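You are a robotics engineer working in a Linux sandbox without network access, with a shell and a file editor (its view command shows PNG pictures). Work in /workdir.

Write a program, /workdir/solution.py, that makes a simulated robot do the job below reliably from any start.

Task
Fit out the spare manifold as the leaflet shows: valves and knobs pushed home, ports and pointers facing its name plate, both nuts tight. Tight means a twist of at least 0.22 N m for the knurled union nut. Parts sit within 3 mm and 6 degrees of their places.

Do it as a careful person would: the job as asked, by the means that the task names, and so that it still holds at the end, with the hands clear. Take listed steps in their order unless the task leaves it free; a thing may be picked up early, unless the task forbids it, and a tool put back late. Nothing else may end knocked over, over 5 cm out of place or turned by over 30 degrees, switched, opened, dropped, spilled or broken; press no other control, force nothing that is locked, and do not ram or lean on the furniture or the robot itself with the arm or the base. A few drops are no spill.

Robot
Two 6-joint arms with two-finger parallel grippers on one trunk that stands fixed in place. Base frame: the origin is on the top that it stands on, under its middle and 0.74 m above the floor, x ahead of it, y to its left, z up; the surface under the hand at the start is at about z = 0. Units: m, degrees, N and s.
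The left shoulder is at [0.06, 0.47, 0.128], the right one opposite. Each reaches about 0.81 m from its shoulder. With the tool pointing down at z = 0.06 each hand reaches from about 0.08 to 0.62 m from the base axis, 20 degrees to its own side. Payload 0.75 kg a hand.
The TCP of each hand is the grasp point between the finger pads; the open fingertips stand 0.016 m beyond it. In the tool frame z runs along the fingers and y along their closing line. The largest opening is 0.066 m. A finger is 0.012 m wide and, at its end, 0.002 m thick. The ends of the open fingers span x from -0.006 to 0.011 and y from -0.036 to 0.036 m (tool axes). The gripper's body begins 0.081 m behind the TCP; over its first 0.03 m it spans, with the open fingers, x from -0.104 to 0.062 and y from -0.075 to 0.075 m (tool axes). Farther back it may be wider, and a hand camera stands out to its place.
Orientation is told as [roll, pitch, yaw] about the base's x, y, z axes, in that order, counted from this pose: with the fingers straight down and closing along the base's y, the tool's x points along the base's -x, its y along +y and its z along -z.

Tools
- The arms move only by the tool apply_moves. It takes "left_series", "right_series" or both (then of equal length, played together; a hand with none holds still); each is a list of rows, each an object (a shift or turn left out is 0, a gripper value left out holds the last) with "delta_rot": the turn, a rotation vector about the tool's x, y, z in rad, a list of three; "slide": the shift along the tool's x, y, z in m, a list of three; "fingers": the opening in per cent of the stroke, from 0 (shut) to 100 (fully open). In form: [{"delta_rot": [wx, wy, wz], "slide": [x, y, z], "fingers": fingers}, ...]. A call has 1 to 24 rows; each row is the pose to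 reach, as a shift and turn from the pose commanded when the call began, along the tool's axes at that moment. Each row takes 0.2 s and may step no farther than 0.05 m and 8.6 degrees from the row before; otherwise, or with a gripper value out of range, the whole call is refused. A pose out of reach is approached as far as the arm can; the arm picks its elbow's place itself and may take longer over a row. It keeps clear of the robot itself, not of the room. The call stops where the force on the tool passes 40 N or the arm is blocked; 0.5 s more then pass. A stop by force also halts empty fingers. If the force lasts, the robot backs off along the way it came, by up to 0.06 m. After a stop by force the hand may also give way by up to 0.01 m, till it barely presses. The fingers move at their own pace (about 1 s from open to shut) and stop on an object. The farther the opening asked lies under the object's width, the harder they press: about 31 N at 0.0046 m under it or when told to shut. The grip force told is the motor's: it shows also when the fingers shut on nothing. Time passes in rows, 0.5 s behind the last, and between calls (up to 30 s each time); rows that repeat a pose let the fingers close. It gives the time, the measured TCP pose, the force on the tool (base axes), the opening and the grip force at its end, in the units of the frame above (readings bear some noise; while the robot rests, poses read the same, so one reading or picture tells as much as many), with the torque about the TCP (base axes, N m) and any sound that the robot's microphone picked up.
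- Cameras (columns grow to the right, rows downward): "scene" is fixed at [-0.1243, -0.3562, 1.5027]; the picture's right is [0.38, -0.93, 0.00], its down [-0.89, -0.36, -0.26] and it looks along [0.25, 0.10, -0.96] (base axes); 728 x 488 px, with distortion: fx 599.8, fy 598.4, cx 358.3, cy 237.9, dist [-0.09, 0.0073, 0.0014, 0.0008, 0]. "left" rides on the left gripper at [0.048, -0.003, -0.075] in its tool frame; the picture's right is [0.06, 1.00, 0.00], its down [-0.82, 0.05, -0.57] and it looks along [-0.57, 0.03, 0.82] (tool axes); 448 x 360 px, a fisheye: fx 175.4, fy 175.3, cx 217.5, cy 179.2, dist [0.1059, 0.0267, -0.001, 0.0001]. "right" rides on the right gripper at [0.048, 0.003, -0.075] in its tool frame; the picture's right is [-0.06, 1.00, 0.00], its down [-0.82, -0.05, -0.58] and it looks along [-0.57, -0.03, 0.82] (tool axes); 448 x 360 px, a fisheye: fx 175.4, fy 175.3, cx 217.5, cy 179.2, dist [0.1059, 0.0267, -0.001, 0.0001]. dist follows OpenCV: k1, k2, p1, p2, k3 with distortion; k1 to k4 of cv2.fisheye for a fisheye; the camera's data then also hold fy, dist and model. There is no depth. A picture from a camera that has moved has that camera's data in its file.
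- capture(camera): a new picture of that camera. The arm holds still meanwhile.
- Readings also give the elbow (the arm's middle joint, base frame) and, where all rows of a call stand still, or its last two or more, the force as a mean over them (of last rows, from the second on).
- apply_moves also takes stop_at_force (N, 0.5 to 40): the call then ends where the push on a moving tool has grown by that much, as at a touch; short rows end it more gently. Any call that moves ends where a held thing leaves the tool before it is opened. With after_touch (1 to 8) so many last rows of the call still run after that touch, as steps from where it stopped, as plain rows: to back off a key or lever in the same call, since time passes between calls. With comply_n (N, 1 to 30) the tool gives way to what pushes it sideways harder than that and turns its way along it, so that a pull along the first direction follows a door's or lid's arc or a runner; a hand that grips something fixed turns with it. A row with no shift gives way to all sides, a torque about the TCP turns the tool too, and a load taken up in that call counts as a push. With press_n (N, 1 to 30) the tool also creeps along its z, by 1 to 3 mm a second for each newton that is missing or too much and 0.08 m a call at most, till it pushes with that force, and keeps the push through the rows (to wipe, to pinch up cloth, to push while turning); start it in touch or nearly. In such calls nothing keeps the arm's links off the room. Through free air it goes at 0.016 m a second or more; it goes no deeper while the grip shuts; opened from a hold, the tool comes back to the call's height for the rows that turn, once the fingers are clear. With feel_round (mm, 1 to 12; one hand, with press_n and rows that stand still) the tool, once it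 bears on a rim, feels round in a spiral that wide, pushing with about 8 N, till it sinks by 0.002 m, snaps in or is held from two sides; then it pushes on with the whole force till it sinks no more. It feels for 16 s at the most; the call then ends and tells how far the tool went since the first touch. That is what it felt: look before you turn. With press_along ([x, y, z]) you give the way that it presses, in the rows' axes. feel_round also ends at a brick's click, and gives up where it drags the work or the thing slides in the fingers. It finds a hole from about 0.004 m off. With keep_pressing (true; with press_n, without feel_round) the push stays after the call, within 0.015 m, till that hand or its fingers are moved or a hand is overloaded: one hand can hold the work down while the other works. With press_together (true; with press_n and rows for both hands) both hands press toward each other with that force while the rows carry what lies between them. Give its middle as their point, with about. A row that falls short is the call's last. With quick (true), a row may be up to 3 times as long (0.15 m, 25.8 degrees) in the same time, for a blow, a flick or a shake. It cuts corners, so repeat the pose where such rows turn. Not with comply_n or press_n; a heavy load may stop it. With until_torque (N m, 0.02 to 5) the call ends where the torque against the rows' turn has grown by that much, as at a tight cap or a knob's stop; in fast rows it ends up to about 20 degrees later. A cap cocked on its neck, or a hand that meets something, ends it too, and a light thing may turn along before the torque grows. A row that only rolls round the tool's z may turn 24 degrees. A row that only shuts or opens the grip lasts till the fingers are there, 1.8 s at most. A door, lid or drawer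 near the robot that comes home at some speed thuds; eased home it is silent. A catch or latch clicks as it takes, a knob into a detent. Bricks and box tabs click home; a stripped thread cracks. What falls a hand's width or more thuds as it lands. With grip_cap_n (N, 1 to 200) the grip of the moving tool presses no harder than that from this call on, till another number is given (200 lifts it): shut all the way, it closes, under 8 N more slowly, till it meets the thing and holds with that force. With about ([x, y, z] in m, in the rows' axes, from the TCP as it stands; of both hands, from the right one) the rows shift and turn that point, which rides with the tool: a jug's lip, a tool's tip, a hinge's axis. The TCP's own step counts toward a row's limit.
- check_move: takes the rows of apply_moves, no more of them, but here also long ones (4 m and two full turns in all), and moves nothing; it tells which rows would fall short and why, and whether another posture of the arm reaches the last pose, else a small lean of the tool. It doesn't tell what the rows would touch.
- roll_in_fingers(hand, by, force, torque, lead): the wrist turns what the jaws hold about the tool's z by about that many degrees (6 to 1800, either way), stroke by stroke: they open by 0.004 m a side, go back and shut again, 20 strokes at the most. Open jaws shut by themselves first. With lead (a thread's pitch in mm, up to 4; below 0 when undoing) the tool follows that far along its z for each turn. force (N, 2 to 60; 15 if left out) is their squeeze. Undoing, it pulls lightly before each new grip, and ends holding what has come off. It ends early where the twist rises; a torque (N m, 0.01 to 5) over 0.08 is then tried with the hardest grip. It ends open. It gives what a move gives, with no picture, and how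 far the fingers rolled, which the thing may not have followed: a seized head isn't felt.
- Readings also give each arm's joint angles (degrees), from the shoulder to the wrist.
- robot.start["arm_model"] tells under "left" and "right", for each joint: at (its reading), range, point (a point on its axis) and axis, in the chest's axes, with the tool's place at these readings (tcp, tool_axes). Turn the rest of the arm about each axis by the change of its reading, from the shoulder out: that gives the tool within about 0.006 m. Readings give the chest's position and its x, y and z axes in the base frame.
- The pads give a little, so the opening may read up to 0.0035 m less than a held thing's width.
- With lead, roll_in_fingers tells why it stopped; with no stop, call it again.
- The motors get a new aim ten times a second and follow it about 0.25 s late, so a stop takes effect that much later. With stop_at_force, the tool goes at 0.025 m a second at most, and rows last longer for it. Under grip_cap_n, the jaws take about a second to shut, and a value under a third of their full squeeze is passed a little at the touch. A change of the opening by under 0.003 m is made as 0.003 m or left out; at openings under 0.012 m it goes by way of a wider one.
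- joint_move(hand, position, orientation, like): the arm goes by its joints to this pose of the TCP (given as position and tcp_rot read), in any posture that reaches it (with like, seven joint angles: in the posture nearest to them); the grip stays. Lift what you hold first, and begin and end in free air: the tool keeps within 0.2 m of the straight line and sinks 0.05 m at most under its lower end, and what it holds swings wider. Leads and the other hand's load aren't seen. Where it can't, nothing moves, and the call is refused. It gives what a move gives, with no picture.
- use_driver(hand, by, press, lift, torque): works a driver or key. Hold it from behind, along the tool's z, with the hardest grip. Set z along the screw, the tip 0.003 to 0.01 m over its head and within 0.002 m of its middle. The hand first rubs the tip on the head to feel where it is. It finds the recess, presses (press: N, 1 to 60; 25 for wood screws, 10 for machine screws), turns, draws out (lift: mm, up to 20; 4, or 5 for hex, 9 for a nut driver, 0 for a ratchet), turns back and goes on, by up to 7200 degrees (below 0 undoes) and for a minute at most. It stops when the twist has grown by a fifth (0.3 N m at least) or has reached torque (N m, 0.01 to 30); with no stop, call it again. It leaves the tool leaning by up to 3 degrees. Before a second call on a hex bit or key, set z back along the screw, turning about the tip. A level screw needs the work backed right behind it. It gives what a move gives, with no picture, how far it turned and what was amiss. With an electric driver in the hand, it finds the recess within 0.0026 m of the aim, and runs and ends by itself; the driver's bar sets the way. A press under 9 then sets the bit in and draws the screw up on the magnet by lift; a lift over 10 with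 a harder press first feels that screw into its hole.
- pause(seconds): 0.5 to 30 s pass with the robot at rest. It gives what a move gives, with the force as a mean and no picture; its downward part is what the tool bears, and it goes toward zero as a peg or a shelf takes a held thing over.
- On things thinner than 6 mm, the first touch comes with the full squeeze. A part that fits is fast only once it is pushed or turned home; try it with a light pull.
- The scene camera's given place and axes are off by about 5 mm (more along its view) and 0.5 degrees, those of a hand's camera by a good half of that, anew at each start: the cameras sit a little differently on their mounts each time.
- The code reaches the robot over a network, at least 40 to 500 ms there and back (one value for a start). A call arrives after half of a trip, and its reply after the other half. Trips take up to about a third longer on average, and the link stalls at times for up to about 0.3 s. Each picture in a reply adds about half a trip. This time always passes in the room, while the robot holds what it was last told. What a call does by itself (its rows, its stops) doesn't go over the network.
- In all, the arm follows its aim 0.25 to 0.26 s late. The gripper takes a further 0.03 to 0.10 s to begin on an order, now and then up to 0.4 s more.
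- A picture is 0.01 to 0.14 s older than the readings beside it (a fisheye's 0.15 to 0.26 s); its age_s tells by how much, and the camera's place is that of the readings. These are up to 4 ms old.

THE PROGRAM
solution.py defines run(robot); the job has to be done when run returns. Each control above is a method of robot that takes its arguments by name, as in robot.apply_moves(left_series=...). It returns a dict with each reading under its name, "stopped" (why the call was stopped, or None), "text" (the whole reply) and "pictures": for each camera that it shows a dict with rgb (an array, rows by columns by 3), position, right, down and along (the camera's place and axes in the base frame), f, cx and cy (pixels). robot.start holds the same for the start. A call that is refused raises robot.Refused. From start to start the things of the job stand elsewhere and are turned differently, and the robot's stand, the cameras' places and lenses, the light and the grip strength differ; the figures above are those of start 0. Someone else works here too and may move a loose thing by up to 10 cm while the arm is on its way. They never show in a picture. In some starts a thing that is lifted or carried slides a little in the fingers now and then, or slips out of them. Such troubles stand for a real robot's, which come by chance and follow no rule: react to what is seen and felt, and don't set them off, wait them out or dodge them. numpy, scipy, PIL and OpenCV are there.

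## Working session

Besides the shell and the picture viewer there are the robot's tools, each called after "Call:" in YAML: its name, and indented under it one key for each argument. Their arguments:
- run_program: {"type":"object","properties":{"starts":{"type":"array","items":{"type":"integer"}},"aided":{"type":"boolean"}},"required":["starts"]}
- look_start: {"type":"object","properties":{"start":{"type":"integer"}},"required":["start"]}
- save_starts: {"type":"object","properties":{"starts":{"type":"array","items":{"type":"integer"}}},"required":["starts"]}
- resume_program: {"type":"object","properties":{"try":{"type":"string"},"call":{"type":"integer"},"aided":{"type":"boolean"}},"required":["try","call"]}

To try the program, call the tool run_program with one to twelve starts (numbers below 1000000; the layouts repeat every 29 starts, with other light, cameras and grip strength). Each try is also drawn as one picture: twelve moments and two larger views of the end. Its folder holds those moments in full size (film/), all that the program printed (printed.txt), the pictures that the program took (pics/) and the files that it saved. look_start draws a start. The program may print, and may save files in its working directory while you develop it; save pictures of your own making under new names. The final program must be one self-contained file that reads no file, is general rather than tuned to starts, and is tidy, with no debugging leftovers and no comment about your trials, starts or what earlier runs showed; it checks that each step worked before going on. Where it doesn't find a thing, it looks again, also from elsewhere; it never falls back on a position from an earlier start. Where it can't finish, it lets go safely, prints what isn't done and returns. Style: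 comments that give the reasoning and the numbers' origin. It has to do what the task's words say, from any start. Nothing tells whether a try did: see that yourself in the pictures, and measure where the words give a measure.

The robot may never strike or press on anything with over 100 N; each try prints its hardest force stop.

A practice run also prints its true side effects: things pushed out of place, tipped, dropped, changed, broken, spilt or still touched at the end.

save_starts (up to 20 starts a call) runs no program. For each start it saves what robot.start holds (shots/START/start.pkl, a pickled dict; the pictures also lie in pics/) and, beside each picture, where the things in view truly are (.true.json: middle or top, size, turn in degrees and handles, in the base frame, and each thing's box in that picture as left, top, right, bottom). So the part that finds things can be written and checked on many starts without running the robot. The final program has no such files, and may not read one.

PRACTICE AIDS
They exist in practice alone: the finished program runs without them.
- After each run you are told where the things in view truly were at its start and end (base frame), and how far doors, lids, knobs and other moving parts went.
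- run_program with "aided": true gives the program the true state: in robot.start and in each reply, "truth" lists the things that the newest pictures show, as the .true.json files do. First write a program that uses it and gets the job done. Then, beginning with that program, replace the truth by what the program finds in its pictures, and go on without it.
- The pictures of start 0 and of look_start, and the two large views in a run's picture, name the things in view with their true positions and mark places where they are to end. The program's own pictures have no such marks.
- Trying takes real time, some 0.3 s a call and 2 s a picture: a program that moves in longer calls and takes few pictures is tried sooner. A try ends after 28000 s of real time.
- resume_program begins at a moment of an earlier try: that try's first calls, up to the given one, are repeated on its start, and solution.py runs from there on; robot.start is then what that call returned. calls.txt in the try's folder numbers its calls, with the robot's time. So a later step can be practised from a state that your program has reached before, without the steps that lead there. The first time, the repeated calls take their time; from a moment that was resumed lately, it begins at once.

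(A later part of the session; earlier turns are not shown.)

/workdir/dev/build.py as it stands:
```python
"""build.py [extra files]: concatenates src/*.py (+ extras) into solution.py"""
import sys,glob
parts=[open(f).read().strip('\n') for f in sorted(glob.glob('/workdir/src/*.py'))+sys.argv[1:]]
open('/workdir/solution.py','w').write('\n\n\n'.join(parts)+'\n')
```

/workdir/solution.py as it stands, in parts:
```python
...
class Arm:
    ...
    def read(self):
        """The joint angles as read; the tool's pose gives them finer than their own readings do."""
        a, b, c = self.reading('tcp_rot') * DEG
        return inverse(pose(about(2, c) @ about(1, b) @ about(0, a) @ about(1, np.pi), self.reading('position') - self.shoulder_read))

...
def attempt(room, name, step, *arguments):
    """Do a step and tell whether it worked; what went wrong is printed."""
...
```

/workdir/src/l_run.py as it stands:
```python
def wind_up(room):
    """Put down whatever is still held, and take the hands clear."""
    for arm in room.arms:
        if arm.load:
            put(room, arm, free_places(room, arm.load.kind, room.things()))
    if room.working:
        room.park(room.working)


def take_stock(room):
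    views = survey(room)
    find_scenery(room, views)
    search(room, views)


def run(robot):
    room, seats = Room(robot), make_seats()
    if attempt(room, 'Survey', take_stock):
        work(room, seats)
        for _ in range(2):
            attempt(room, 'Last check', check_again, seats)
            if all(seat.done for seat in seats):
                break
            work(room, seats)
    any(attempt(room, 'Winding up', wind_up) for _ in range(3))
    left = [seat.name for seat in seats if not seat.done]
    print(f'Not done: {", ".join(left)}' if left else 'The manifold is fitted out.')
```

```bash
cd /workdir; cat src/k_*
```

```text
# ---------------------------------------------------------------------------------------------
# The job: the leaflet's steps, each checked before the next.
# ---------------------------------------------------------------------------------------------

# Heights of a part's origin over the bench in mm: at its first touch; where it has gone in far enough (a valve
# or knob may bind before it is down); where it is let go; where it then rests; and when it is fast.
HEIGHTS = {'ring': (96, 97.8, 94.5, 92, 92), 'nipple': (98, 97.3, 94, 94, 94), 'plug': (98, 97.3, 94, 94, 94),
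           'nut': (134, 90.3, 87, 87, 80.7), 'valve': (88.3, 78.5, 73.5, 74.1, 65.8), 'knob': (164.6, 156, 151.5, 152.2, 143.9)}
TOPS = {'valve': VALVE_LENGTH * MM, 'knob': HEAD_HEIGHT * MM}
ASKEW, ASIDE = 3.5 * DEG, 2 * MM               # the 6 degrees and 3 mm allowed, less what the pictures may be off by
SIDES = (0, 180, 15, -15, 165, -165)           # degrees; hands that close across a valve's port or a knob's pointer
PITCH, STROKE = 2 * MM, 300 * DEG              # the nuts' thread; how far the wrist turns in one grip
ELBOW_ROOM = Thing('room', Shape().bulk((-85, -230, 0), (85, 230, 50)), np.eye(4))     # no part is cleared away to here
TIGHT = 0.36                                   # N m: the 0.22 asked, and up to 0.14 that the wrist's friction adds to the reading


class Seat:
    """A place on the manifold, and how far the work there has got."""

    def __init__(self, kind, y, name, under=None):
        self.kind, self.y, self.name, self.under = kind, y * MM, name, under
        self.entry, self.enough, self.release, self.loose, self.home = np.array(HEIGHTS[kind]) * MM
        self.part, self.pushed, self.done, self.tries = None, False, False, 0
        self.beside = np.zeros(2)              # how far off the seat's axis the part was last seen

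    def pose_at(self, z, turned=0.0):
        """Ports and pointers face the name plate, at -x."""
        return shift(0, self.y, z) @ yaw(np.pi + turned)

    def turned(self):
        return 0.0 if is_round(self.kind) else wrap(heading(self.part.pose[:3, 0]) - np.pi)

    def leans(self):
        """A valve has some play on its spigot, which shows at its knob."""
        return self.kind == 'knob' and norm(self.beside) > ASIDE

    def goals(self, things):
        """The part may be set on at any turn from which it can be turned home past its neighbours."""
        poses, costs, free = self.pose_at(self.release, TURNS), np.zeros(len(TURNS)), slice(None)
        if not is_round(self.kind):
            beside = [thing for thing in things if thing.kind == self.kind and abs(thing.pose[1, 3] - self.y) > 0.02]
            touch = TURNS[gaps(placed(poses, SHAPES[self.kind].skin[:, :3]), beside).min(1) < 3 * MM]
            free = (TURNS > touch[touch < 0].max(initial=-9)) & (TURNS < touch[touch > 0].min(initial=9))
            costs = 0.1 * abs(TURNS) + 0.5 * (TURNS != 0)
        return Goals(poses[free], costs[free], self.entry - self.release, self.enough - self.release)


def make_seats():
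    """In the leaflet's order; left and right as seen from the name plate's side."""
    rings = [Seat('ring', PORT_Y, 'left centring ring'), Seat('ring', -PORT_Y, 'right centring ring')]
    ends = [Seat('nipple', PORT_Y, 'hose nipple', rings[0]), Seat('plug', -PORT_Y, 'blanking plug', rings[1])]
    nuts = [Seat('nut', PORT_Y, 'left union nut', ends[0]), Seat('nut', -PORT_Y, 'right union nut', ends[1])]
    valves = [Seat('valve', y, f'valve {n + 1}') for n, y in enumerate(SPIGOT_YS)]
    knobs = [Seat('knob', y, f'knob {n + 1}', valves[n]) for n, y in enumerate(SPIGOT_YS)]
    return rings + ends + nuts + valves + knobs


def examine(room, seat, height):
    """See from two sides that the seat's part stands on its axis, at that height or its last one; gives its true height."""
    part, others = seat.part, room.things(seat.part)
    guesses = [part.at(seat.pose_at(z, seat.turned())) for z in (height, part.pose[2, 3])]
    # A nipple or plug stands 4 mm lower if the ring under it is missing.
    lowest = seat.home - (2 if seat.loose == seat.home else 3) * MM
    highest = seat.loose + 2.5 * MM if is_round(seat.kind) else seat.enough + 1.5 * MM
    farthest = (5 if seat.pushed else 2.5) * MM
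    at_hand = norm(room.working.tool[:3, 3] - part.middle) < 0.15
    views = [room.look(room.working)] if at_hand else close_views(room, part.middle, 0.15, 1)
    for _ in range(2):
        view = room.look_at(part.middle, 0.15, unlike=views, slant=50 * DEG)
        views += [view] if view else []
        seen = max((refit(views, guess, others, (2, 2, 4), (3, 3, 10), (10, 6, 3, 2)) for guess in guesses), key=sureness)
        if sureness(seen) < 0.9:
            seen = max([seen, *shaken(views, seen, others)], key=lambda fitted: fitted.quality * (1 + 0.15 * (fitted is seen)))
        seat.beside, tilt = seen.pose[:2, 3] - (0, seat.y), angle_between(seen.pose[:3, 2], EZ)
        if norm(seat.beside) < farthest and tilt < 7 * DEG and lowest < seen.pose[2, 3] < highest and sureness(seen) > 0.6:
            part.pose = seat.pose_at(seen.pose[2, 3], heading(seen.pose[:3, 0]) - np.pi)
            return seen.pose[2, 3]
    if seat.pushed:                            # it has snapped on and can't have gone: the sight was poor
        part.pose, seat.beside = guesses[0].pose, np.zeros(2)
        return height
    seat.part, seat.done = None, False
    if seat.under and (sureness(seen) < 0.6 or seen.pose[2, 3] < lowest):
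        seat.under.done = False                # the part under it may have gone too, and is looked at again
    if sureness(seen) < 0.6:
        lose(room, part)
    part.pose = seen.pose
    raise Trouble(f'the {seat.name} does not sit right')


def set_on(room, seat, part):
    """The part should now stand loosely on the seat; for a ring, nipple or plug that is all."""
    if seat.kind == 'nut':                     # what it is to clamp must still be there
        examine(room, seat.under, seat.under.home)
    seat.part = part
    examine(room, seat, seat.loose)
    seat.done = seat.loose == seat.home


def move(room, part, planner):
    """Look at a loose part, take it and set it down as the planner says; gives the goals that it went to."""
    views = inspect(room, part)
    things = room.things(part)
    plan = planner(holds_of(room, part, things), things)
    if np.isinf(plan.cost):
        raise Trouble(f'no hand can take the {part.kind} and set it down')
    take(room, plan.arm, part, plan.grasp, views)
    put(room, plan.arm, plan.goals)
    return plan.goals


def bring(room, seat, loose):
    """Take the handiest of the loose parts to the seat, or a stage nearer to it."""
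    def cost(part):
        things = room.things(part)
        holds = holds_of(room, part, things)
        # Parts are taken from the seat's own side first, which leaves the others to the seats still to come.
        return min(direct_plan(room, holds, goals, things).cost, taking_cost(holds) + 8) - 3 * np.sign(seat.y) * part.middle[1] + part.troubles

    goals = seat.goals(room.things())
    part = min(loose, key=cost) if len(loose) > 1 else loose[0]
    part.troubles += 1
    if move(room, part, lambda holds, things: plan_for(room, seat.kind, holds, goals, things)) is goals:
        set_on(room, seat, part)
    part.troubles -= 1


def from_above(room, seat, height, opening, turns, sides=SIDES, aside=0.0):
    """Bring a hand over the seat, on one of these sides of the part, so that it can follow the part through these turns.
    Gives the arm and the tool's pose with its fingertips at that height and its z on the seat's axis, or aside of it."""
    grasps = grasp_table(yaw(np.array(sides) * DEG) @ pitch(np.pi) @ shift(-aside, 0, -TIP_Z * MM), opening - NARROW)
    poses, things = seat.pose_at(height, np.array(turns)), room.things(seat.part)
    costs = np.array([hold_costs(arm, poses, grasps, things).max(0) + 0.2 * (arm is not room.working) for arm in room.arms])
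    if np.isinf(costs.min()):
        raise Trouble(f'no hand reaches the {seat.name} from above')
    which, side = np.unravel_index((costs + 0.02 * np.arange(len(sides))).argmin(), costs.shape)
    arm, tool = room.arms[which], poses[0] @ grasps['pose'][side]
    room.travel(arm, arm.solve(tool @ shift(z=-BACK)), opening, rest=1)
    room.look(arm)
    return arm, tool


def turn_home(room, seat, sides=SIDES):
    """Turn a valve or knob by its top till it faces the name plate."""
    height, opening = seat.part.pose[2, 3], BANDS[seat.kind][0][1] * MM + WIDE
    arm, tool = from_above(room, seat, height + TOPS[seat.kind] - 14 * MM, opening, np.linspace(seat.turned(), 0, 19), sides)
    close_in(arm, tool, 0.022)
    arm.grip(0)
    arm.line(arm.tool @ yaw(seat.turned()), rest=1, until_torque=0.3)
    let_go(arm, opening)
    seat.part.pose = seat.pose_at(height)
    examine(room, seat, height)


def set_upright(room, seat):
    """Fingers that close along the lean bring a knob back onto its axis; they must keep 45 degrees off its pointer."""
    side = max((0, 45, -45), key=lambda side: abs(np.sin(heading(seat.beside) - side * DEG)))
    turn_home(room, seat, (side, side + 180))


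def push_home(room, seat):
    """Push with the fingertips, since a grip slides at about the force that is needed. On a valve they stand on either side of its bore."""
    top = seat.part.pose[2, 3] + TOPS[seat.kind]
    arm, tool = from_above(room, seat, top, 0.02 if seat.kind == 'valve' else 0.0, [0.0], aside=PAD_X * MM)
    arm.settle(tool @ shift(z=-5 * MM), 1.2 * MM, 3)
    arm.line(tool)
    for force in (12, 18, 23, 27):
        stopped = arm.send([arm.aim] * 9, press_n=force)
        snapped = 'snap' in str(room.link.readings.get('heard'))
        if stopped or snapped:
            break
    # The command has crept up to 45 mm below the tool, by an amount that isn't told.
    arm.send([arm.aim @ shift(z=-back) for back in np.arange(1, 7) * 0.016])
    seat.pushed = snapped
    seat.pushed = examine(room, seat, seat.home) < seat.home + (4 if snapped else 2) * MM
    if not seat.pushed:
        raise Trouble(f'the {seat.name} did not go home')


def run_down(arm, tool, turn):
    """One stroke of the wrist with the nut in the grip; tells whether it met a rising twist."""
    for angle in np.linspace(0, STROKE, 5)[1:]:
        goal = tool @ yaw(angle) @ shift(z=PITCH * angle / (2 * np.pi))
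        if arm.line(goal, turn=turn, until_torque=0.2) or arm.reading('ft_torque')[2] > 0.3:
            return True
    return False


def tighten(arm, tool):
    """A seated nut's twist rises by 0.04 N m a degree, so it is turned in small steps; gives the largest twist."""
    twists = []
    for angle in np.arange(3, 28, 3) * DEG:
        stopped = arm.line(tool @ yaw(angle), rest=1)
        twists.append(arm.reading('ft_torque')[2])
        if stopped or twists[-1] > TIGHT + 0.08:
            break
    return max(twists)


def screw_down(room, seat):
    """Turn the nut with the wrist, stroke by stroke, till it is tight."""
    opening = BANDS['nut'][0][1] * MM + 12 * MM
    arm, tool = from_above(room, seat, seat.loose + 5 * MM, opening, [0.0], TURNS / DEG)
    tool = tool @ yaw(-STROKE / 2 - arm.solve(tool)[5])
    if arm.room_at(arm.solve(tool @ yaw(np.linspace(0, STROKE, 21))), opening, room.things(seat.part)).min() < MM:
        raise Trouble(f'the hand has no room to turn the {seat.name}')
    room.travel(arm, arm.solve(tool @ shift(z=-BACK)), rest=1)
    room.look(arm)
    close_in(arm, tool, 0.028)
    seated, twist = False, 0.0
    for stroke in range(9):
        arm.grip(0)
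        if seated:
            seated, twist = False, tighten(arm, tool)
        else:
            # It seats after about three turns. The stop comes 0.25 s late, so from then on the wrist goes slowly.
            seated = run_down(arm, tool, (7.5 if stroke < 2 else 4) * DEG)
        if twist > TIGHT:
            break
        arm.grip(opening)
        arm.swing_to(arm.solve(tool))
        arm.settle(tool, 1.2 * MM, 3)
    let_go(arm, opening)
    height = examine(room, seat, seat.home)
    seat.done = twist > TIGHT and height < seat.home + 3 * MM
    if not seat.done:
        raise Trouble(f'the {seat.name} is not tight: {twist:.2f} N m')


def fasten(room, seat):
    """The next step for a part that stands at its seat."""
    if seat.loose == seat.home:
        set_on(room, seat, seat.part)
    elif seat.kind == 'nut':
        screw_down(room, seat)
    elif abs(seat.turned()) > ASKEW:
        turn_home(room, seat)
    elif not seat.pushed:
        push_home(room, seat)
    elif seat.leans():
        set_upright(room, seat)
    else:
        seat.done = True


def check_again(room, seats):
    """The work on its neighbours may have turned or tilted a valve or knob; its seat is then open again."""
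    for seat in seats:
        if seat.pushed:
            examine(room, seat, seat.home)
            seat.done = abs(seat.turned()) <= ASKEW and not seat.leans()


def put_aside(room, arm, seat):
    """After a trouble, put down what the hand still holds, so that it can be taken anew."""
    measure_load(room, arm)
    holds, things = [(arm, present_grasp(arm))], room.things()
    plan = staging_plan(room, arm.load.kind, holds, seat.goals(things), things)
    if np.isinf(plan.cost):
        raise Trouble(f'there is no place to put the {arm.load.kind} down')
    put(room, arm, plan.goals)


def find_fallen(room, seat):
    """A part that has slipped out lies near where that happened, unless it fell onto its seat."""
    part, room.fallen = room.fallen, None
    if part.kind == seat.kind and norm(part.pose[:2, 3] - (0, seat.y)) < 0.015:
        room.parts.append(part)
        set_on(room, seat, part)
    else:
        search_near(room, part.middle)


def in_the_way(room, loose, fitted):
    """A loose valve or knob that the hands could hardly take once the fitted ones stand on the manifold, or None.
    It must then have eight good grasps, since a millimetre of doubt may rule out the best few."""
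    for part in loose:
        near = norm(np.maximum(abs(part.middle[:2]) - (0, PORT_Y), 0)) < 0.13
        if near and not is_round(part.kind) and not part.looked_after:
            part.looked_after = True
            now, later = (taking_cost(holds_of(room, part, room.things(part) + more), 7) for more in ([], fitted))
            if later >= max(5, now + 1.5):
                return part
    return None


def covering(seat, loose):
    """A loose part of another kind that stands over the seat, or None; a nut has to come off first."""
    over = [part for part in loose if part.kind != seat.kind and norm(part.middle - (0, seat.y, seat.home + 0.01)) < 0.03]
    return max(over, key=lambda part: part.kind == 'nut', default=None)


def clear_away(room, part):
    move(room, part, lambda holds, things: direct_plan(room, holds, free_places(room, part.kind, things + [ELBOW_ROOM]), things))


def advance(room, seat, seats):
    """Do what the seat needs next, from what is known now."""
    loose = [part for part in room.parts if not any(part is s.part for s in seats)]
    fitted = [Thing(s.kind, SHAPES[s.kind], s.pose_at(s.home)) for s in seats]
    room.searches *= bool(missing(room))
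    if holding := [arm for arm in room.arms if arm.load]:
        put_aside(room, holding[0], seat)
    elif room.fallen:
        find_fallen(room, seat)
    elif missing(room) and room.searches < 3:
        search_again(room)
    elif part := covering(seat, loose):
        clear_away(room, part)
    elif seat.part:
        fasten(room, seat)
    elif part := in_the_way(room, loose, fitted):
        clear_away(room, part)
    elif mine := [part for part in loose if part.kind == seat.kind]:
        bring(room, seat, mine)


def attempt(room, name, step, *arguments):
    """Do a step and tell whether it worked; what went wrong is printed."""
    try:
        step(room, *arguments)
    except (Trouble, room.link.robot.Refused) as trouble:
        print(f'{name}: {trouble}')
        return False
    return True


def work(room, seats):
    """Always work at the first seat that is still open; each gets a limited number of tries."""
    while seat := next((s for s in seats if not s.done and s.tries < 16 and (s.under is None or s.under.done)), None):
        seat.tries += 1
        attempt(room, seat.name, advance, seat, seats)
```

```bash
cd /workdir; cat src/a_* src/c_* src/j_*
```

```text
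"""Fit out the spare manifold as its leaflet shows: centring rings on both ports, the hose nipple on the left one and the
blanking plug on the right, a union nut screwed tight over each; then four Y valves on the spigots and a knob in each valve,
all pushed home with their ports and pointers towards the name plate.

The arms' readings are off by degrees, while the parts fit to a millimetre. So everything is measured in the hand cameras'
pictures, by fitting the edges of simple shapes to them; the manifold itself serves to calibrate the arms. A part is seen
before it is taken, in the fingers, and again on its seat, and each next step follows from what was last seen.
"""

import functools
import itertools

import cv2
import numpy as np

cv2.setNumThreads(1)

MM = 1e-3
DEG = np.pi / 180
EX, EY, EZ = np.eye(3)


# ---------------------------------------------------------------------------------------------
# Geometry. A pose is a 4 x 4 matrix; a step is a shift and a rotation vector, six numbers.
# ---------------------------------------------------------------------------------------------

def norm(v):
    return np.linalg.norm(v, axis=-1)


def unit(v):
    return v / np.maximum(norm(v), 1e-12)[..., None]


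def rot(vector):
    """The rotation matrix of a rotation vector."""
    return cv2.Rodrigues(np.asarray(vector, float))[0]


def sine_vector(R):
    """The axis of a rotation times the sine of its angle."""
    return (R[..., [2, 0, 1], [1, 2, 0]] - R[..., [1, 2, 0], [2, 0, 1]]) / 2


def rotvec(R):
    """The rotation vector of a rotation matrix."""
    angle = np.arctan2(norm(sine_vector(R)), (np.trace(R) - 1) / 2)
    return unit(sine_vector(R)) * angle if angle < 3 else cv2.Rodrigues(np.array(R))[0].ravel()


def about(axis, angles):
    """Rotations about x, y or z (0, 1, 2) for an array of angles."""
    R = np.zeros(np.shape(angles) + (3, 3))
    i, j = (axis + 1) % 3, (axis + 2) % 3
    R[..., axis, axis] = 1
    R[..., i, i] = R[..., j, j] = np.cos(angles)
    R[..., j, i], R[..., i, j] = np.sin(angles), -np.sin(angles)
    return R


def pose(R=np.eye(3), p=(0, 0, 0)):
    """A pose, or an array of them."""
    T = np.zeros(np.broadcast_shapes(np.shape(R)[:-2], np.shape(p)[:-1]) + (4, 4))
    T[..., :3, :3], T[..., :3, 3], T[..., 3, 3] = R, p, 1
    return T


def shift(x=0.0, y=0.0, z=0.0):
    return pose(p=np.stack(np.broadcast_arrays(x, y, z), -1))


def yaw(angles):
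    return pose(about(2, angles))


def pitch(angles):
    return pose(about(1, angles))


def inv(T):
    R = np.swapaxes(T[..., :3, :3], -1, -2)
    return pose(R, -(R @ T[..., :3, 3:])[..., 0])


def apply(T, points):
    """Points given in the axes of pose T, in the outer axes."""
    return np.asarray(points) @ T[:3, :3].T + T[:3, 3]


def nudged(T, step):
    """T after a step in its own axes."""
    return T @ pose(rot(step[3:]), step[:3])


def step_between(A, B):
    """The step for which nudged(A, step) is B."""
    D = inv(A) @ B
    return np.r_[D[:3, 3], rotvec(D[:3, :3])]


def carry(T):
    """The matrix that turns a step in the axes of pose T into the same motion in the outer axes."""
    R, p = T[:3, :3], T[:3, 3]
    return np.block([[R, np.cross(np.eye(3), p) @ R], [np.zeros((3, 3)), R]])


def spread_of(mm, degrees):
    """Six standard deviations of a step."""
    return np.r_[np.broadcast_to(mm, 3) * MM, np.broadcast_to(degrees, 3) * DEG]


def known_to(mm, degrees, T=np.eye(4)):
    """The information matrix of a thing at pose T whose place is known so well in the outer axes."""
    return carry(T).T @ np.diag(spread_of(mm, degrees) ** -2) @ carry(T)


def swing(a, b):
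    """The smallest rotation that takes direction a to direction b."""
    normal = np.cross(a, b)
    if norm(normal) < 1e-9:
        return np.eye(3) if a @ b > 0 else rot(unit(np.cross(a, EX if abs(a[0]) < 0.9 else EY)) * np.pi)
    return rot(unit(normal) * np.arctan2(norm(normal), a @ b))


def angle_between(a, b):
    return np.arctan2(norm(np.cross(a, b)), np.sum(a * b, -1))


def wrap(angle):
    return (angle + np.pi) % (2 * np.pi) - np.pi


def heading(v):
    return np.arctan2(v[..., 1], v[..., 0])


def ramp(x, low, high):
    """0 at low, rising to 1 at high."""
    return np.clip((x - low) / (high - low), 0, 1)
# ---------------------------------------------------------------------------------------------
# The things of the job, in mm, as measured in close pictures. The bench frame has its origin
# under the middle of the manifold, y along it to the left, and the name plate towards -x.
# ---------------------------------------------------------------------------------------------

PORT_Y, PORT_TOP = 162.1, 90.0
SPIGOT_YS, COLLAR_TOP = (96, 32, -32, -96), 65.7
VALVE_LENGTH, STEM_LENGTH, HEAD_HEIGHT = 78, 21, 17.9
SIDE_PORT = shift(z=38 * MM) @ pitch(63.1 * DEG)      # a valve's, in its own axes; it slants up towards +x


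def make_manifold():
    s = Shape(1.5).box((-44.3, -195.3, 0), (44.3, 195.3, 5.2), DARK).rectangle((-41.3, -65.1), (-28.7, 65.1), 5.6)
    s.lathe([(19.8, -187.5), (23.9, -182.4), (23.9, 182.4), (19.8, 187.5)], (0, 0, 38), about(0, -np.pi / 2))
    for side in (1, -1):
        s.box((-28, side * 129.2 - 8.2, 5.2), (28, side * 129.2 + 8.2, 35.5), DARK)
        at = (0, side * PORT_Y, 0)
        s.lathe([(13.7, 50), (13.7, 74.6), (14, 74.6), (14, PORT_TOP)], at).circle(9.2, PORT_TOP, at)
        s.circle(2.7, 5.2, (34, side * 183.2, 0)).circle(2.7, 5.2, (-34, side * 183.2, 0))     # screws
    for y in SPIGOT_YS:
        s.lathe([(10.55, 50), (10.55, COLLAR_TOP), (6.27, COLLAR_TOP), (6.27, 85.5), (4.2, 88.3)], (0, y, 0))
    return s


def make_parts():
    ring = Shape(0.7).lathe([(7, -6), (7.6, -5.4), (7.6, 5.4), (7, 6)]).circle(5.7, 6).circle(5.7, -6, normals=((0, -1),) * 2)
    ring.lathe([(9, -2.5), (11.6, -2), (13, -0.6), (13, 0.6), (11.6, 2), (9, 2.5)], paint=RED)
    plug = Shape(0.7).lathe([(13.5, 0), (13.5, 5.9), (6.95, 5.9), (6.95, 39), (6, 40)], paint=RED)
    barbs = [(6.8, 15), (6.2, 22), (6.8, 22), (6.2, 29), (6.8, 29), (5.9, 40)]
    nipple = Shape(0.7).lathe([(13.5, 0), (13.5, 5.8), (6.8, 5.8), *barbs]).circle(3.7, 40)
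    nut = Shape(0.7).lathe([(20, 0), (20, 23), (18, 25)], paint=BLUE).circle(8.5, 25, paint=BLUE)
    nut.circle(14.5, 0, normals=((0, -1),) * 2, paint=BLUE)
    valve = Shape(1).lathe([(15, 0), (15, VALVE_LENGTH)], paint=DARK)
    valve.lathe([(14, 0), (14, 51.9)], SIDE_PORT[:3, 3] / MM, SIDE_PORT[:3, :3], DARK)
    knob = Shape(0.7).lathe([(3.8, -STEM_LENGTH), (4.8, -20), (4.8, 0), (14.55, 0), (14.55, 12.7), (10.1, HEAD_HEIGHT)], paint=CREAM)
    knob.box((10, -2.9, 1.5), (25.5, 2.9, 16.8), RED)                               # the pointer, towards +x
    return {'ring': ring, 'plug': plug, 'nipple': nipple, 'nut': nut, 'valve': valve, 'knob': knob}


def make_scenery():
    """What else stands on the bench, each with how far it is searched to either side from there (mm in x and y, degrees)."""
    fittings = Shape(2).box((-125, -62, 0), (125, 62, 6)).box((23, -54.5, 6), (114, 54.5, 28.5))
    for y in (30, -30):
        fittings.lathe([(12, 6), (12, 15)], (-6, y, 0))
    pins = Shape(2).box((-110, -80, 0), (110, 80, 6))
    for x, y in itertools.product((-72, 28), (36, -36)):
        pins.lathe([(6, 6), (6, 21.5)], (x, y, 0))
    trap = Shape(2).box((-50, -86, 0), (50, 86, 6), DARK).box((-12, -58, 103), (12, 58, 115)).bulk((-36, -78, 6), (36, 78, 45))
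    trap.bulk((-30, -50, 45), (30, 50, 100))
    for y in (44, -44):
        trap.lathe([(15, 115), (15, 133)], (0, y, 0), paint=DARK)
    # A leaflet's own z is its sheet's normal; the sheet leans back by 36 degrees over a stand.
    leaflet = Shape(3).rectangle((0, -210), (297, 210), 0).bulk((0, -210, -160), (327, 210, -0.5))
    leaning = pitch(-54 * DEG)
    return [(Thing('board', fittings, shift(0.055, 0.29)), (30, 40, 6)),
            (Thing('board', pins, shift(0.07, -0.32)), (90, 60, 15)),
            (Thing('cartridge', Shape(1.5).lathe([(20, 0), (20, 55)]), shift(0, 0.42)), (15, 30, 1)),
            (Thing('trap', trap, shift(0, 0.57)), (15, 30, 4)),
            (Thing('leaflet', leaflet, shift(0.235, -0.01) @ leaning), (0, 160, 2.5)),
            (Thing('leaflet', leaflet, shift(0.24, 0.57) @ leaning), (0, 60, 2.5))]


MANIFOLD, SHAPES = Thing('manifold', make_manifold(), np.eye(4)), make_parts()
# ---------------------------------------------------------------------------------------------
# Handling a part: taking it, seeing how it sits in the fingers, and setting it down.
# ---------------------------------------------------------------------------------------------

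HOVER = 14 * MM                                # a carried part stops this far above its first touch
# Where a part catches on a rim, it is tried again so far off (mm): along the line of sight, on which its place is least sure, and across.
OFFSETS = [(0, 0), (0, 0), (1.5, 0), (-1.5, 0), (0, 1.5), (0, -1.5), (3, 0), (-3, 0)]


def lose(room, part):
    """The part isn't where it was thought to be: look for it round there."""
    room.parts.remove(part)
    search_near(room, part.middle)
    raise Trouble(f'a {part.kind} was not where it had been seen')


def review(room, view, part):
    """Someone may have moved a part: see that those round this one are still there."""
    for other in room.parts[:]:
        if other is not part and other.middle[2] < 0.06 and norm(other.middle - part.middle) < 0.15:
            others = room.things(other)
            if visible(view, other, others) > 0.9 and sureness(refit([view], other, others, 3, 5)) < 0.45:
                lose(room, other)


def inspect(room, part, unlike=()):
    """Look at a loose part closely, and take over how it really lies."""
    view = room.look_at(part.middle, 0.17, unlike=unlike, slant=25 * DEG)
    if view is None:
        return []
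    views, others = [view, *unlike], room.things(part)
    seen = recognise(views, [], others, part)
    if sureness(seen) < 1 and not unlike:
        return inspect(room, part, views)
    if sureness(seen) < 0.7:
        lose(room, part)
    part.pose = seen.pose
    review(room, view, part)
    return views


def opening_for(arm, tool, width, things):
    """The widest opening round a part of that width that leaves the fingers as much room as a narrow one."""
    openings = width + np.linspace(WIDE, NARROW, 5)
    q = arm.solve(tool @ shift(z=-np.array([0.004, 0.015, 0.03])))
    spare = np.array([arm.room_at(q, opening, things).min() for opening in openings])
    return openings[np.argmax(spare >= min(spare[-1], 5 * MM) - 0.2 * MM)]


def close_in(arm, tool, back):
    """From so far back along its z, bring the tool to that pose; where something is in the way, back out."""
    arm.settle(tool @ shift(z=-back), 2.5 * MM, 2)
    arm.settle(tool, 1.5 * MM, 3, pace=8 * MM)
    if arm.miss(tool) > 3.5 * MM:
        arm.adrift = True
        arm.line(tool @ shift(z=-BACK))
        raise Trouble('the fingers met something')


def let_go(arm, opening):
    arm.grip(opening)
    arm.line(arm.tool @ shift(z=-BACK), pace=12 * MM, rest=1)


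def take(room, arm, part, grasp, views):
    """Grip the part and lift it. The last look, along the fingers, leaves little of the arm's errors between hand and part."""
    others = room.things(part)
    opening = opening_for(arm, part.pose @ grasp['pose'], grasp['width'], others)
    room.travel(arm, arm.solve(part.pose @ grasp['pose'] @ shift(z=-BACK)), opening, rest=1)
    view = room.look(arm)
    # A sight from above tells height and tilt poorly, so those are mostly kept.
    seen = refit([view], refit([view, *views], part, others, (2, 2, 0.7), (2, 2, 5)), others, (1.5, 1.5, 0.4), (1, 1, 2))
    if sureness(seen) < 0.6:
        lose(room, part)
    part.pose, tool = seen.pose, seen.pose @ grasp['pose']
    if arm.room_at(arm.solve(tool), opening, others) < 0.5 * MM:      # keep the fingertips off what it lies on
        tool = tool @ shift(z=-1.5 * MM)
    part.failed.append(tool[:3, :3])           # till it has worked
    close_in(arm, tool, 0.032)
    arm.grip(0)
    if not -7 * MM < arm.width - grasp['width'] < 4 * MM:            # the pads give by up to 3.5 mm
        let_go(arm, max(opening, arm.width + NARROW))
        raise Trouble(f'the fingers did not close on the {part.kind} as planned')
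    room.parts.remove(part)
    arm.load, arm.grasp, arm.sight, part.failed = part, grasp, None, []
    part.pose = inv(arm.tool) @ part.pose
    arm.line(shift(z=LIFT) @ arm.tool, pace=10 * MM, rest=1)
    measure_load(room, arm)


def check_load(room, arm):
    if arm.width < arm.grasp['width'] / 2:
        room.fallen, arm.load = arm.load.at(arm.tool @ arm.load.pose), None
        raise Trouble(f'a {room.fallen.kind} slipped out of the fingers')


def present_grasp(arm):
    return grasp_table(inv(arm.load.pose)[None], arm.grasp['width'], arm.grasp['band'])


def has_slid(old, new, part, elsewhere):
    """Whether the part's edges in the old view have left their pixels in the new one, as they would with the part elsewhere.
    The camera rides with the hand, so this holds whatever the light and the background do."""
    edges = Edges(old, part)
    before, strength = edges.search(1.5, count=1)
    edges.view = new
    after, still = edges.search(2.5)
    telling = strength[:, 0] * (abs(edges.jacobian @ step_between(part.pose, elsewhere.pose)) > 1.2)
    return telling @ (still * (abs(after - before) < 0.5)).max(1) < 0.3 * telling.sum()     # 0.6 stay on a part at rest


def measure_load(room, arm):
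    """See how the part sits in the fingers."""
    check_load(room, arm)
    view, load, things = room.look(arm), arm.load, room.things()
    # The pads centre the band and set the axis square to the closing line; it may slide and pivot between them.
    band = load.pose @ arm.grasp['band']
    middle, axis = band[:3, 3] * (1, 0, 1), unit(band[:3, 2] * (1, 0, 1))
    pads = arm.tool @ pose(np.c_[np.cross(EY, axis), EY, axis], middle)
    guess = load.at(arm.tool @ pose(swing(band[:3, 2], axis) @ band[:3, :3], middle) @ inv(arm.grasp['band']))
    between_pads = inv(guess.pose) @ pads
    if load.kind == 'valve':                   # the grip flattens its rubber by up to 5 mm; the pads give by 0.9 mm
        share = min((arm.width + 0.9 * MM) / arm.grasp['width'], 1)
        guess.shape = Squashed(load.shape, between_pads[:3, 3], between_pads[:3, 1], share)
    # Only a knob's pointer shows its roll; a valve's port is mostly behind a finger.
    roll = 2 if load.kind == 'knob' else 0.2

    def fitted(start, mm, degrees):
        stiffness = known_to((mm, 0.3, mm), (1.5, degrees, roll * degrees), inv(between_pads))
        return rated([view], fit([view], start, stiffness, (10, 6, 3, 2), things, guess.pose), things)

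    near = fitted(guess, 2, 3)
    slid = [fitted(start, 6, 15) for start in sweep([view], guess, pads, spread_of((5, 0.3, 5), (1, 15, 8 * roll)), things)[:3]]
    # A fit counts by the edge points that bear it out, less 2 % for each mm of slide that it stands for.
    seen = max([near, *slid], key=lambda part: part.quality * part.count
               / (1 + 0.05 * (part is not near) + 0.02 * norm(part.skin - guess.skin).mean() / MM))
    # The first sight, against the bare bench, is the best; it is kept till the part has slid.
    if arm.sight:
        arm.sight.pose = view.pose
    if sureness(seen) > 0.8 and (arm.sight is None or has_slid(arm.sight, view, guess, seen)):
        load.pose, arm.sight = inv(arm.tool) @ seen.pose, view


def hover(room, arm, goals):
    """Bring the held part over the best of the goals and see it there; gives that goal.
    If it sits so deep in the fingers that they would touch first, it may be let go 3 mm higher."""
    things, chosen = room.things(), None
    for _ in range(4):
        exact, higher = (goals.rate(arm, present_grasp(arm), things, up)[:, 0] for up in (0, 3 * MM))
        costs = np.minimum(exact, higher + 4)
        if np.isinf(costs.min(initial=np.inf)):
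            break
        if chosen is not None and np.isfinite(costs[chosen]):
            return goals.poses[chosen]
        chosen = costs.argmin()
        room.travel(arm, arm.solve(shift(z=goals.entry + HOVER) @ goals.poses[chosen] @ inv(arm.load.pose)), rest=1)
        measure_load(room, arm)
    raise Trouble(f'the {arm.load.kind} sits in the fingers so that it cannot be set down there')


def sink(arm, tool, entry):
    """Lower the tool towards that pose in short steps; gives how far above it the tool ends. It presses
    with about 0.7 N for each mm that it is held up, and some 8 N take a part over a chamfer."""
    for height in np.append(np.arange(entry - 5 * MM, 2 * MM, -7 * MM), -0.5 * MM):
        if arm.line(shift(z=height) @ tool, pace=4 * MM) or arm.tool[2, 3] - tool[2, 3] > height + 8 * MM:
            break
    # The bores of valves and knobs narrow at a ledge, 6 mm short of where the part rests. It is felt past that.
    for spiral in (3, 4):
        if not is_round(arm.load.kind) and 3 * MM < arm.tool[2, 3] - tool[2, 3] < entry - 3 * MM:
            arm.send([arm.aim] * 3, press_n=6, feel_round=spiral, press_along=(-arm.tool[2, :3]).tolist())
    return arm.tool[2, 3] - tool[2, 3]


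def put(room, arm, goals):
    """Set the held part down at the best of the goals and let go; on the bench any touch will do."""
    part = arm.load
    for along, across in OFFSETS:
        goal = hover(room, arm, goals)
        if goals.entry:
            arm.settle(shift(z=goals.entry + 5 * MM) @ goal @ inv(part.pose), 1.2 * MM, 3, rest=1)
            measure_load(room, arm)
        sight = yaw(heading((goal - arm.tool @ arm.mount)[:3, 3]))
        tool = shift(*apply(sight, (along * MM, across * MM, 0))) @ goal @ inv(part.pose)
        arm.settle(shift(z=goals.entry + 4 * MM) @ tool, 1.5 * MM, 2)
        if (short := sink(arm, tool, goals.entry)) < goals.play:
            break
        arm.line(shift(z=goals.entry + HOVER) @ tool, pace=8 * MM)
    else:
        raise Trouble(f'the {part.kind} did not go down into its place')
    check_load(room, arm)
    opening = opening_for(arm, tool, arm.grasp['width'], room.things())
    arm.load, part.pose = None, shift(z=short) @ goal
    room.parts.append(part)
    let_go(arm, opening)
```

```bash
cd /workdir; sed -i 's/        for _ in range(2):\n            attempt(room, .Last check/X/' src/l_run.py; python - <<'E'
p='/workdir/src/l_run.py'
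s=open(p).read()
s=s.replace("""        for _ in range(2):
            attempt(room, 'Last check'""","""        for _ in range(3):                     # turning a valve back drags its knob, so a mending is checked in its turn
            attempt(room, 'Last check'""")
open(p,'w').write(s)
E
python dev/build.py; tail -15 solution.py; wc solution.py; grep -n -i -E "open\(|dbg|debug|truth|trial|start [0-9]|imwrite|pickle|print\(" solution.py; python -m pyflakes solution.py 2>&1 | head
```

```text
    search(room, views)


def run(robot):
    room, seats = Room(robot), make_seats()
    if attempt(room, 'Survey', take_stock):
        work(room, seats)
        for _ in range(3):                     # turning a valve back drags its knob, so a mending is checked in its turn
            attempt(room, 'Last check', check_again, seats)
            if all(seat.done for seat in seats):
                break
            work(room, seats)
    any(attempt(room, 'Winding up', wind_up) for _ in range(3))
    left = [seat.name for seat in seats if not seat.done]
    print(f'Not done: {", ".join(left)}' if left else 'The manifold is fitted out.')
  2274  15685 116811 solution.py
2236:        print(f'{name}: {trouble}')
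2274:    print(f'Not done: {", ".join(left)}' if left else 'The manifold is fitted out.')
python3.13: No module named pyflakes
```

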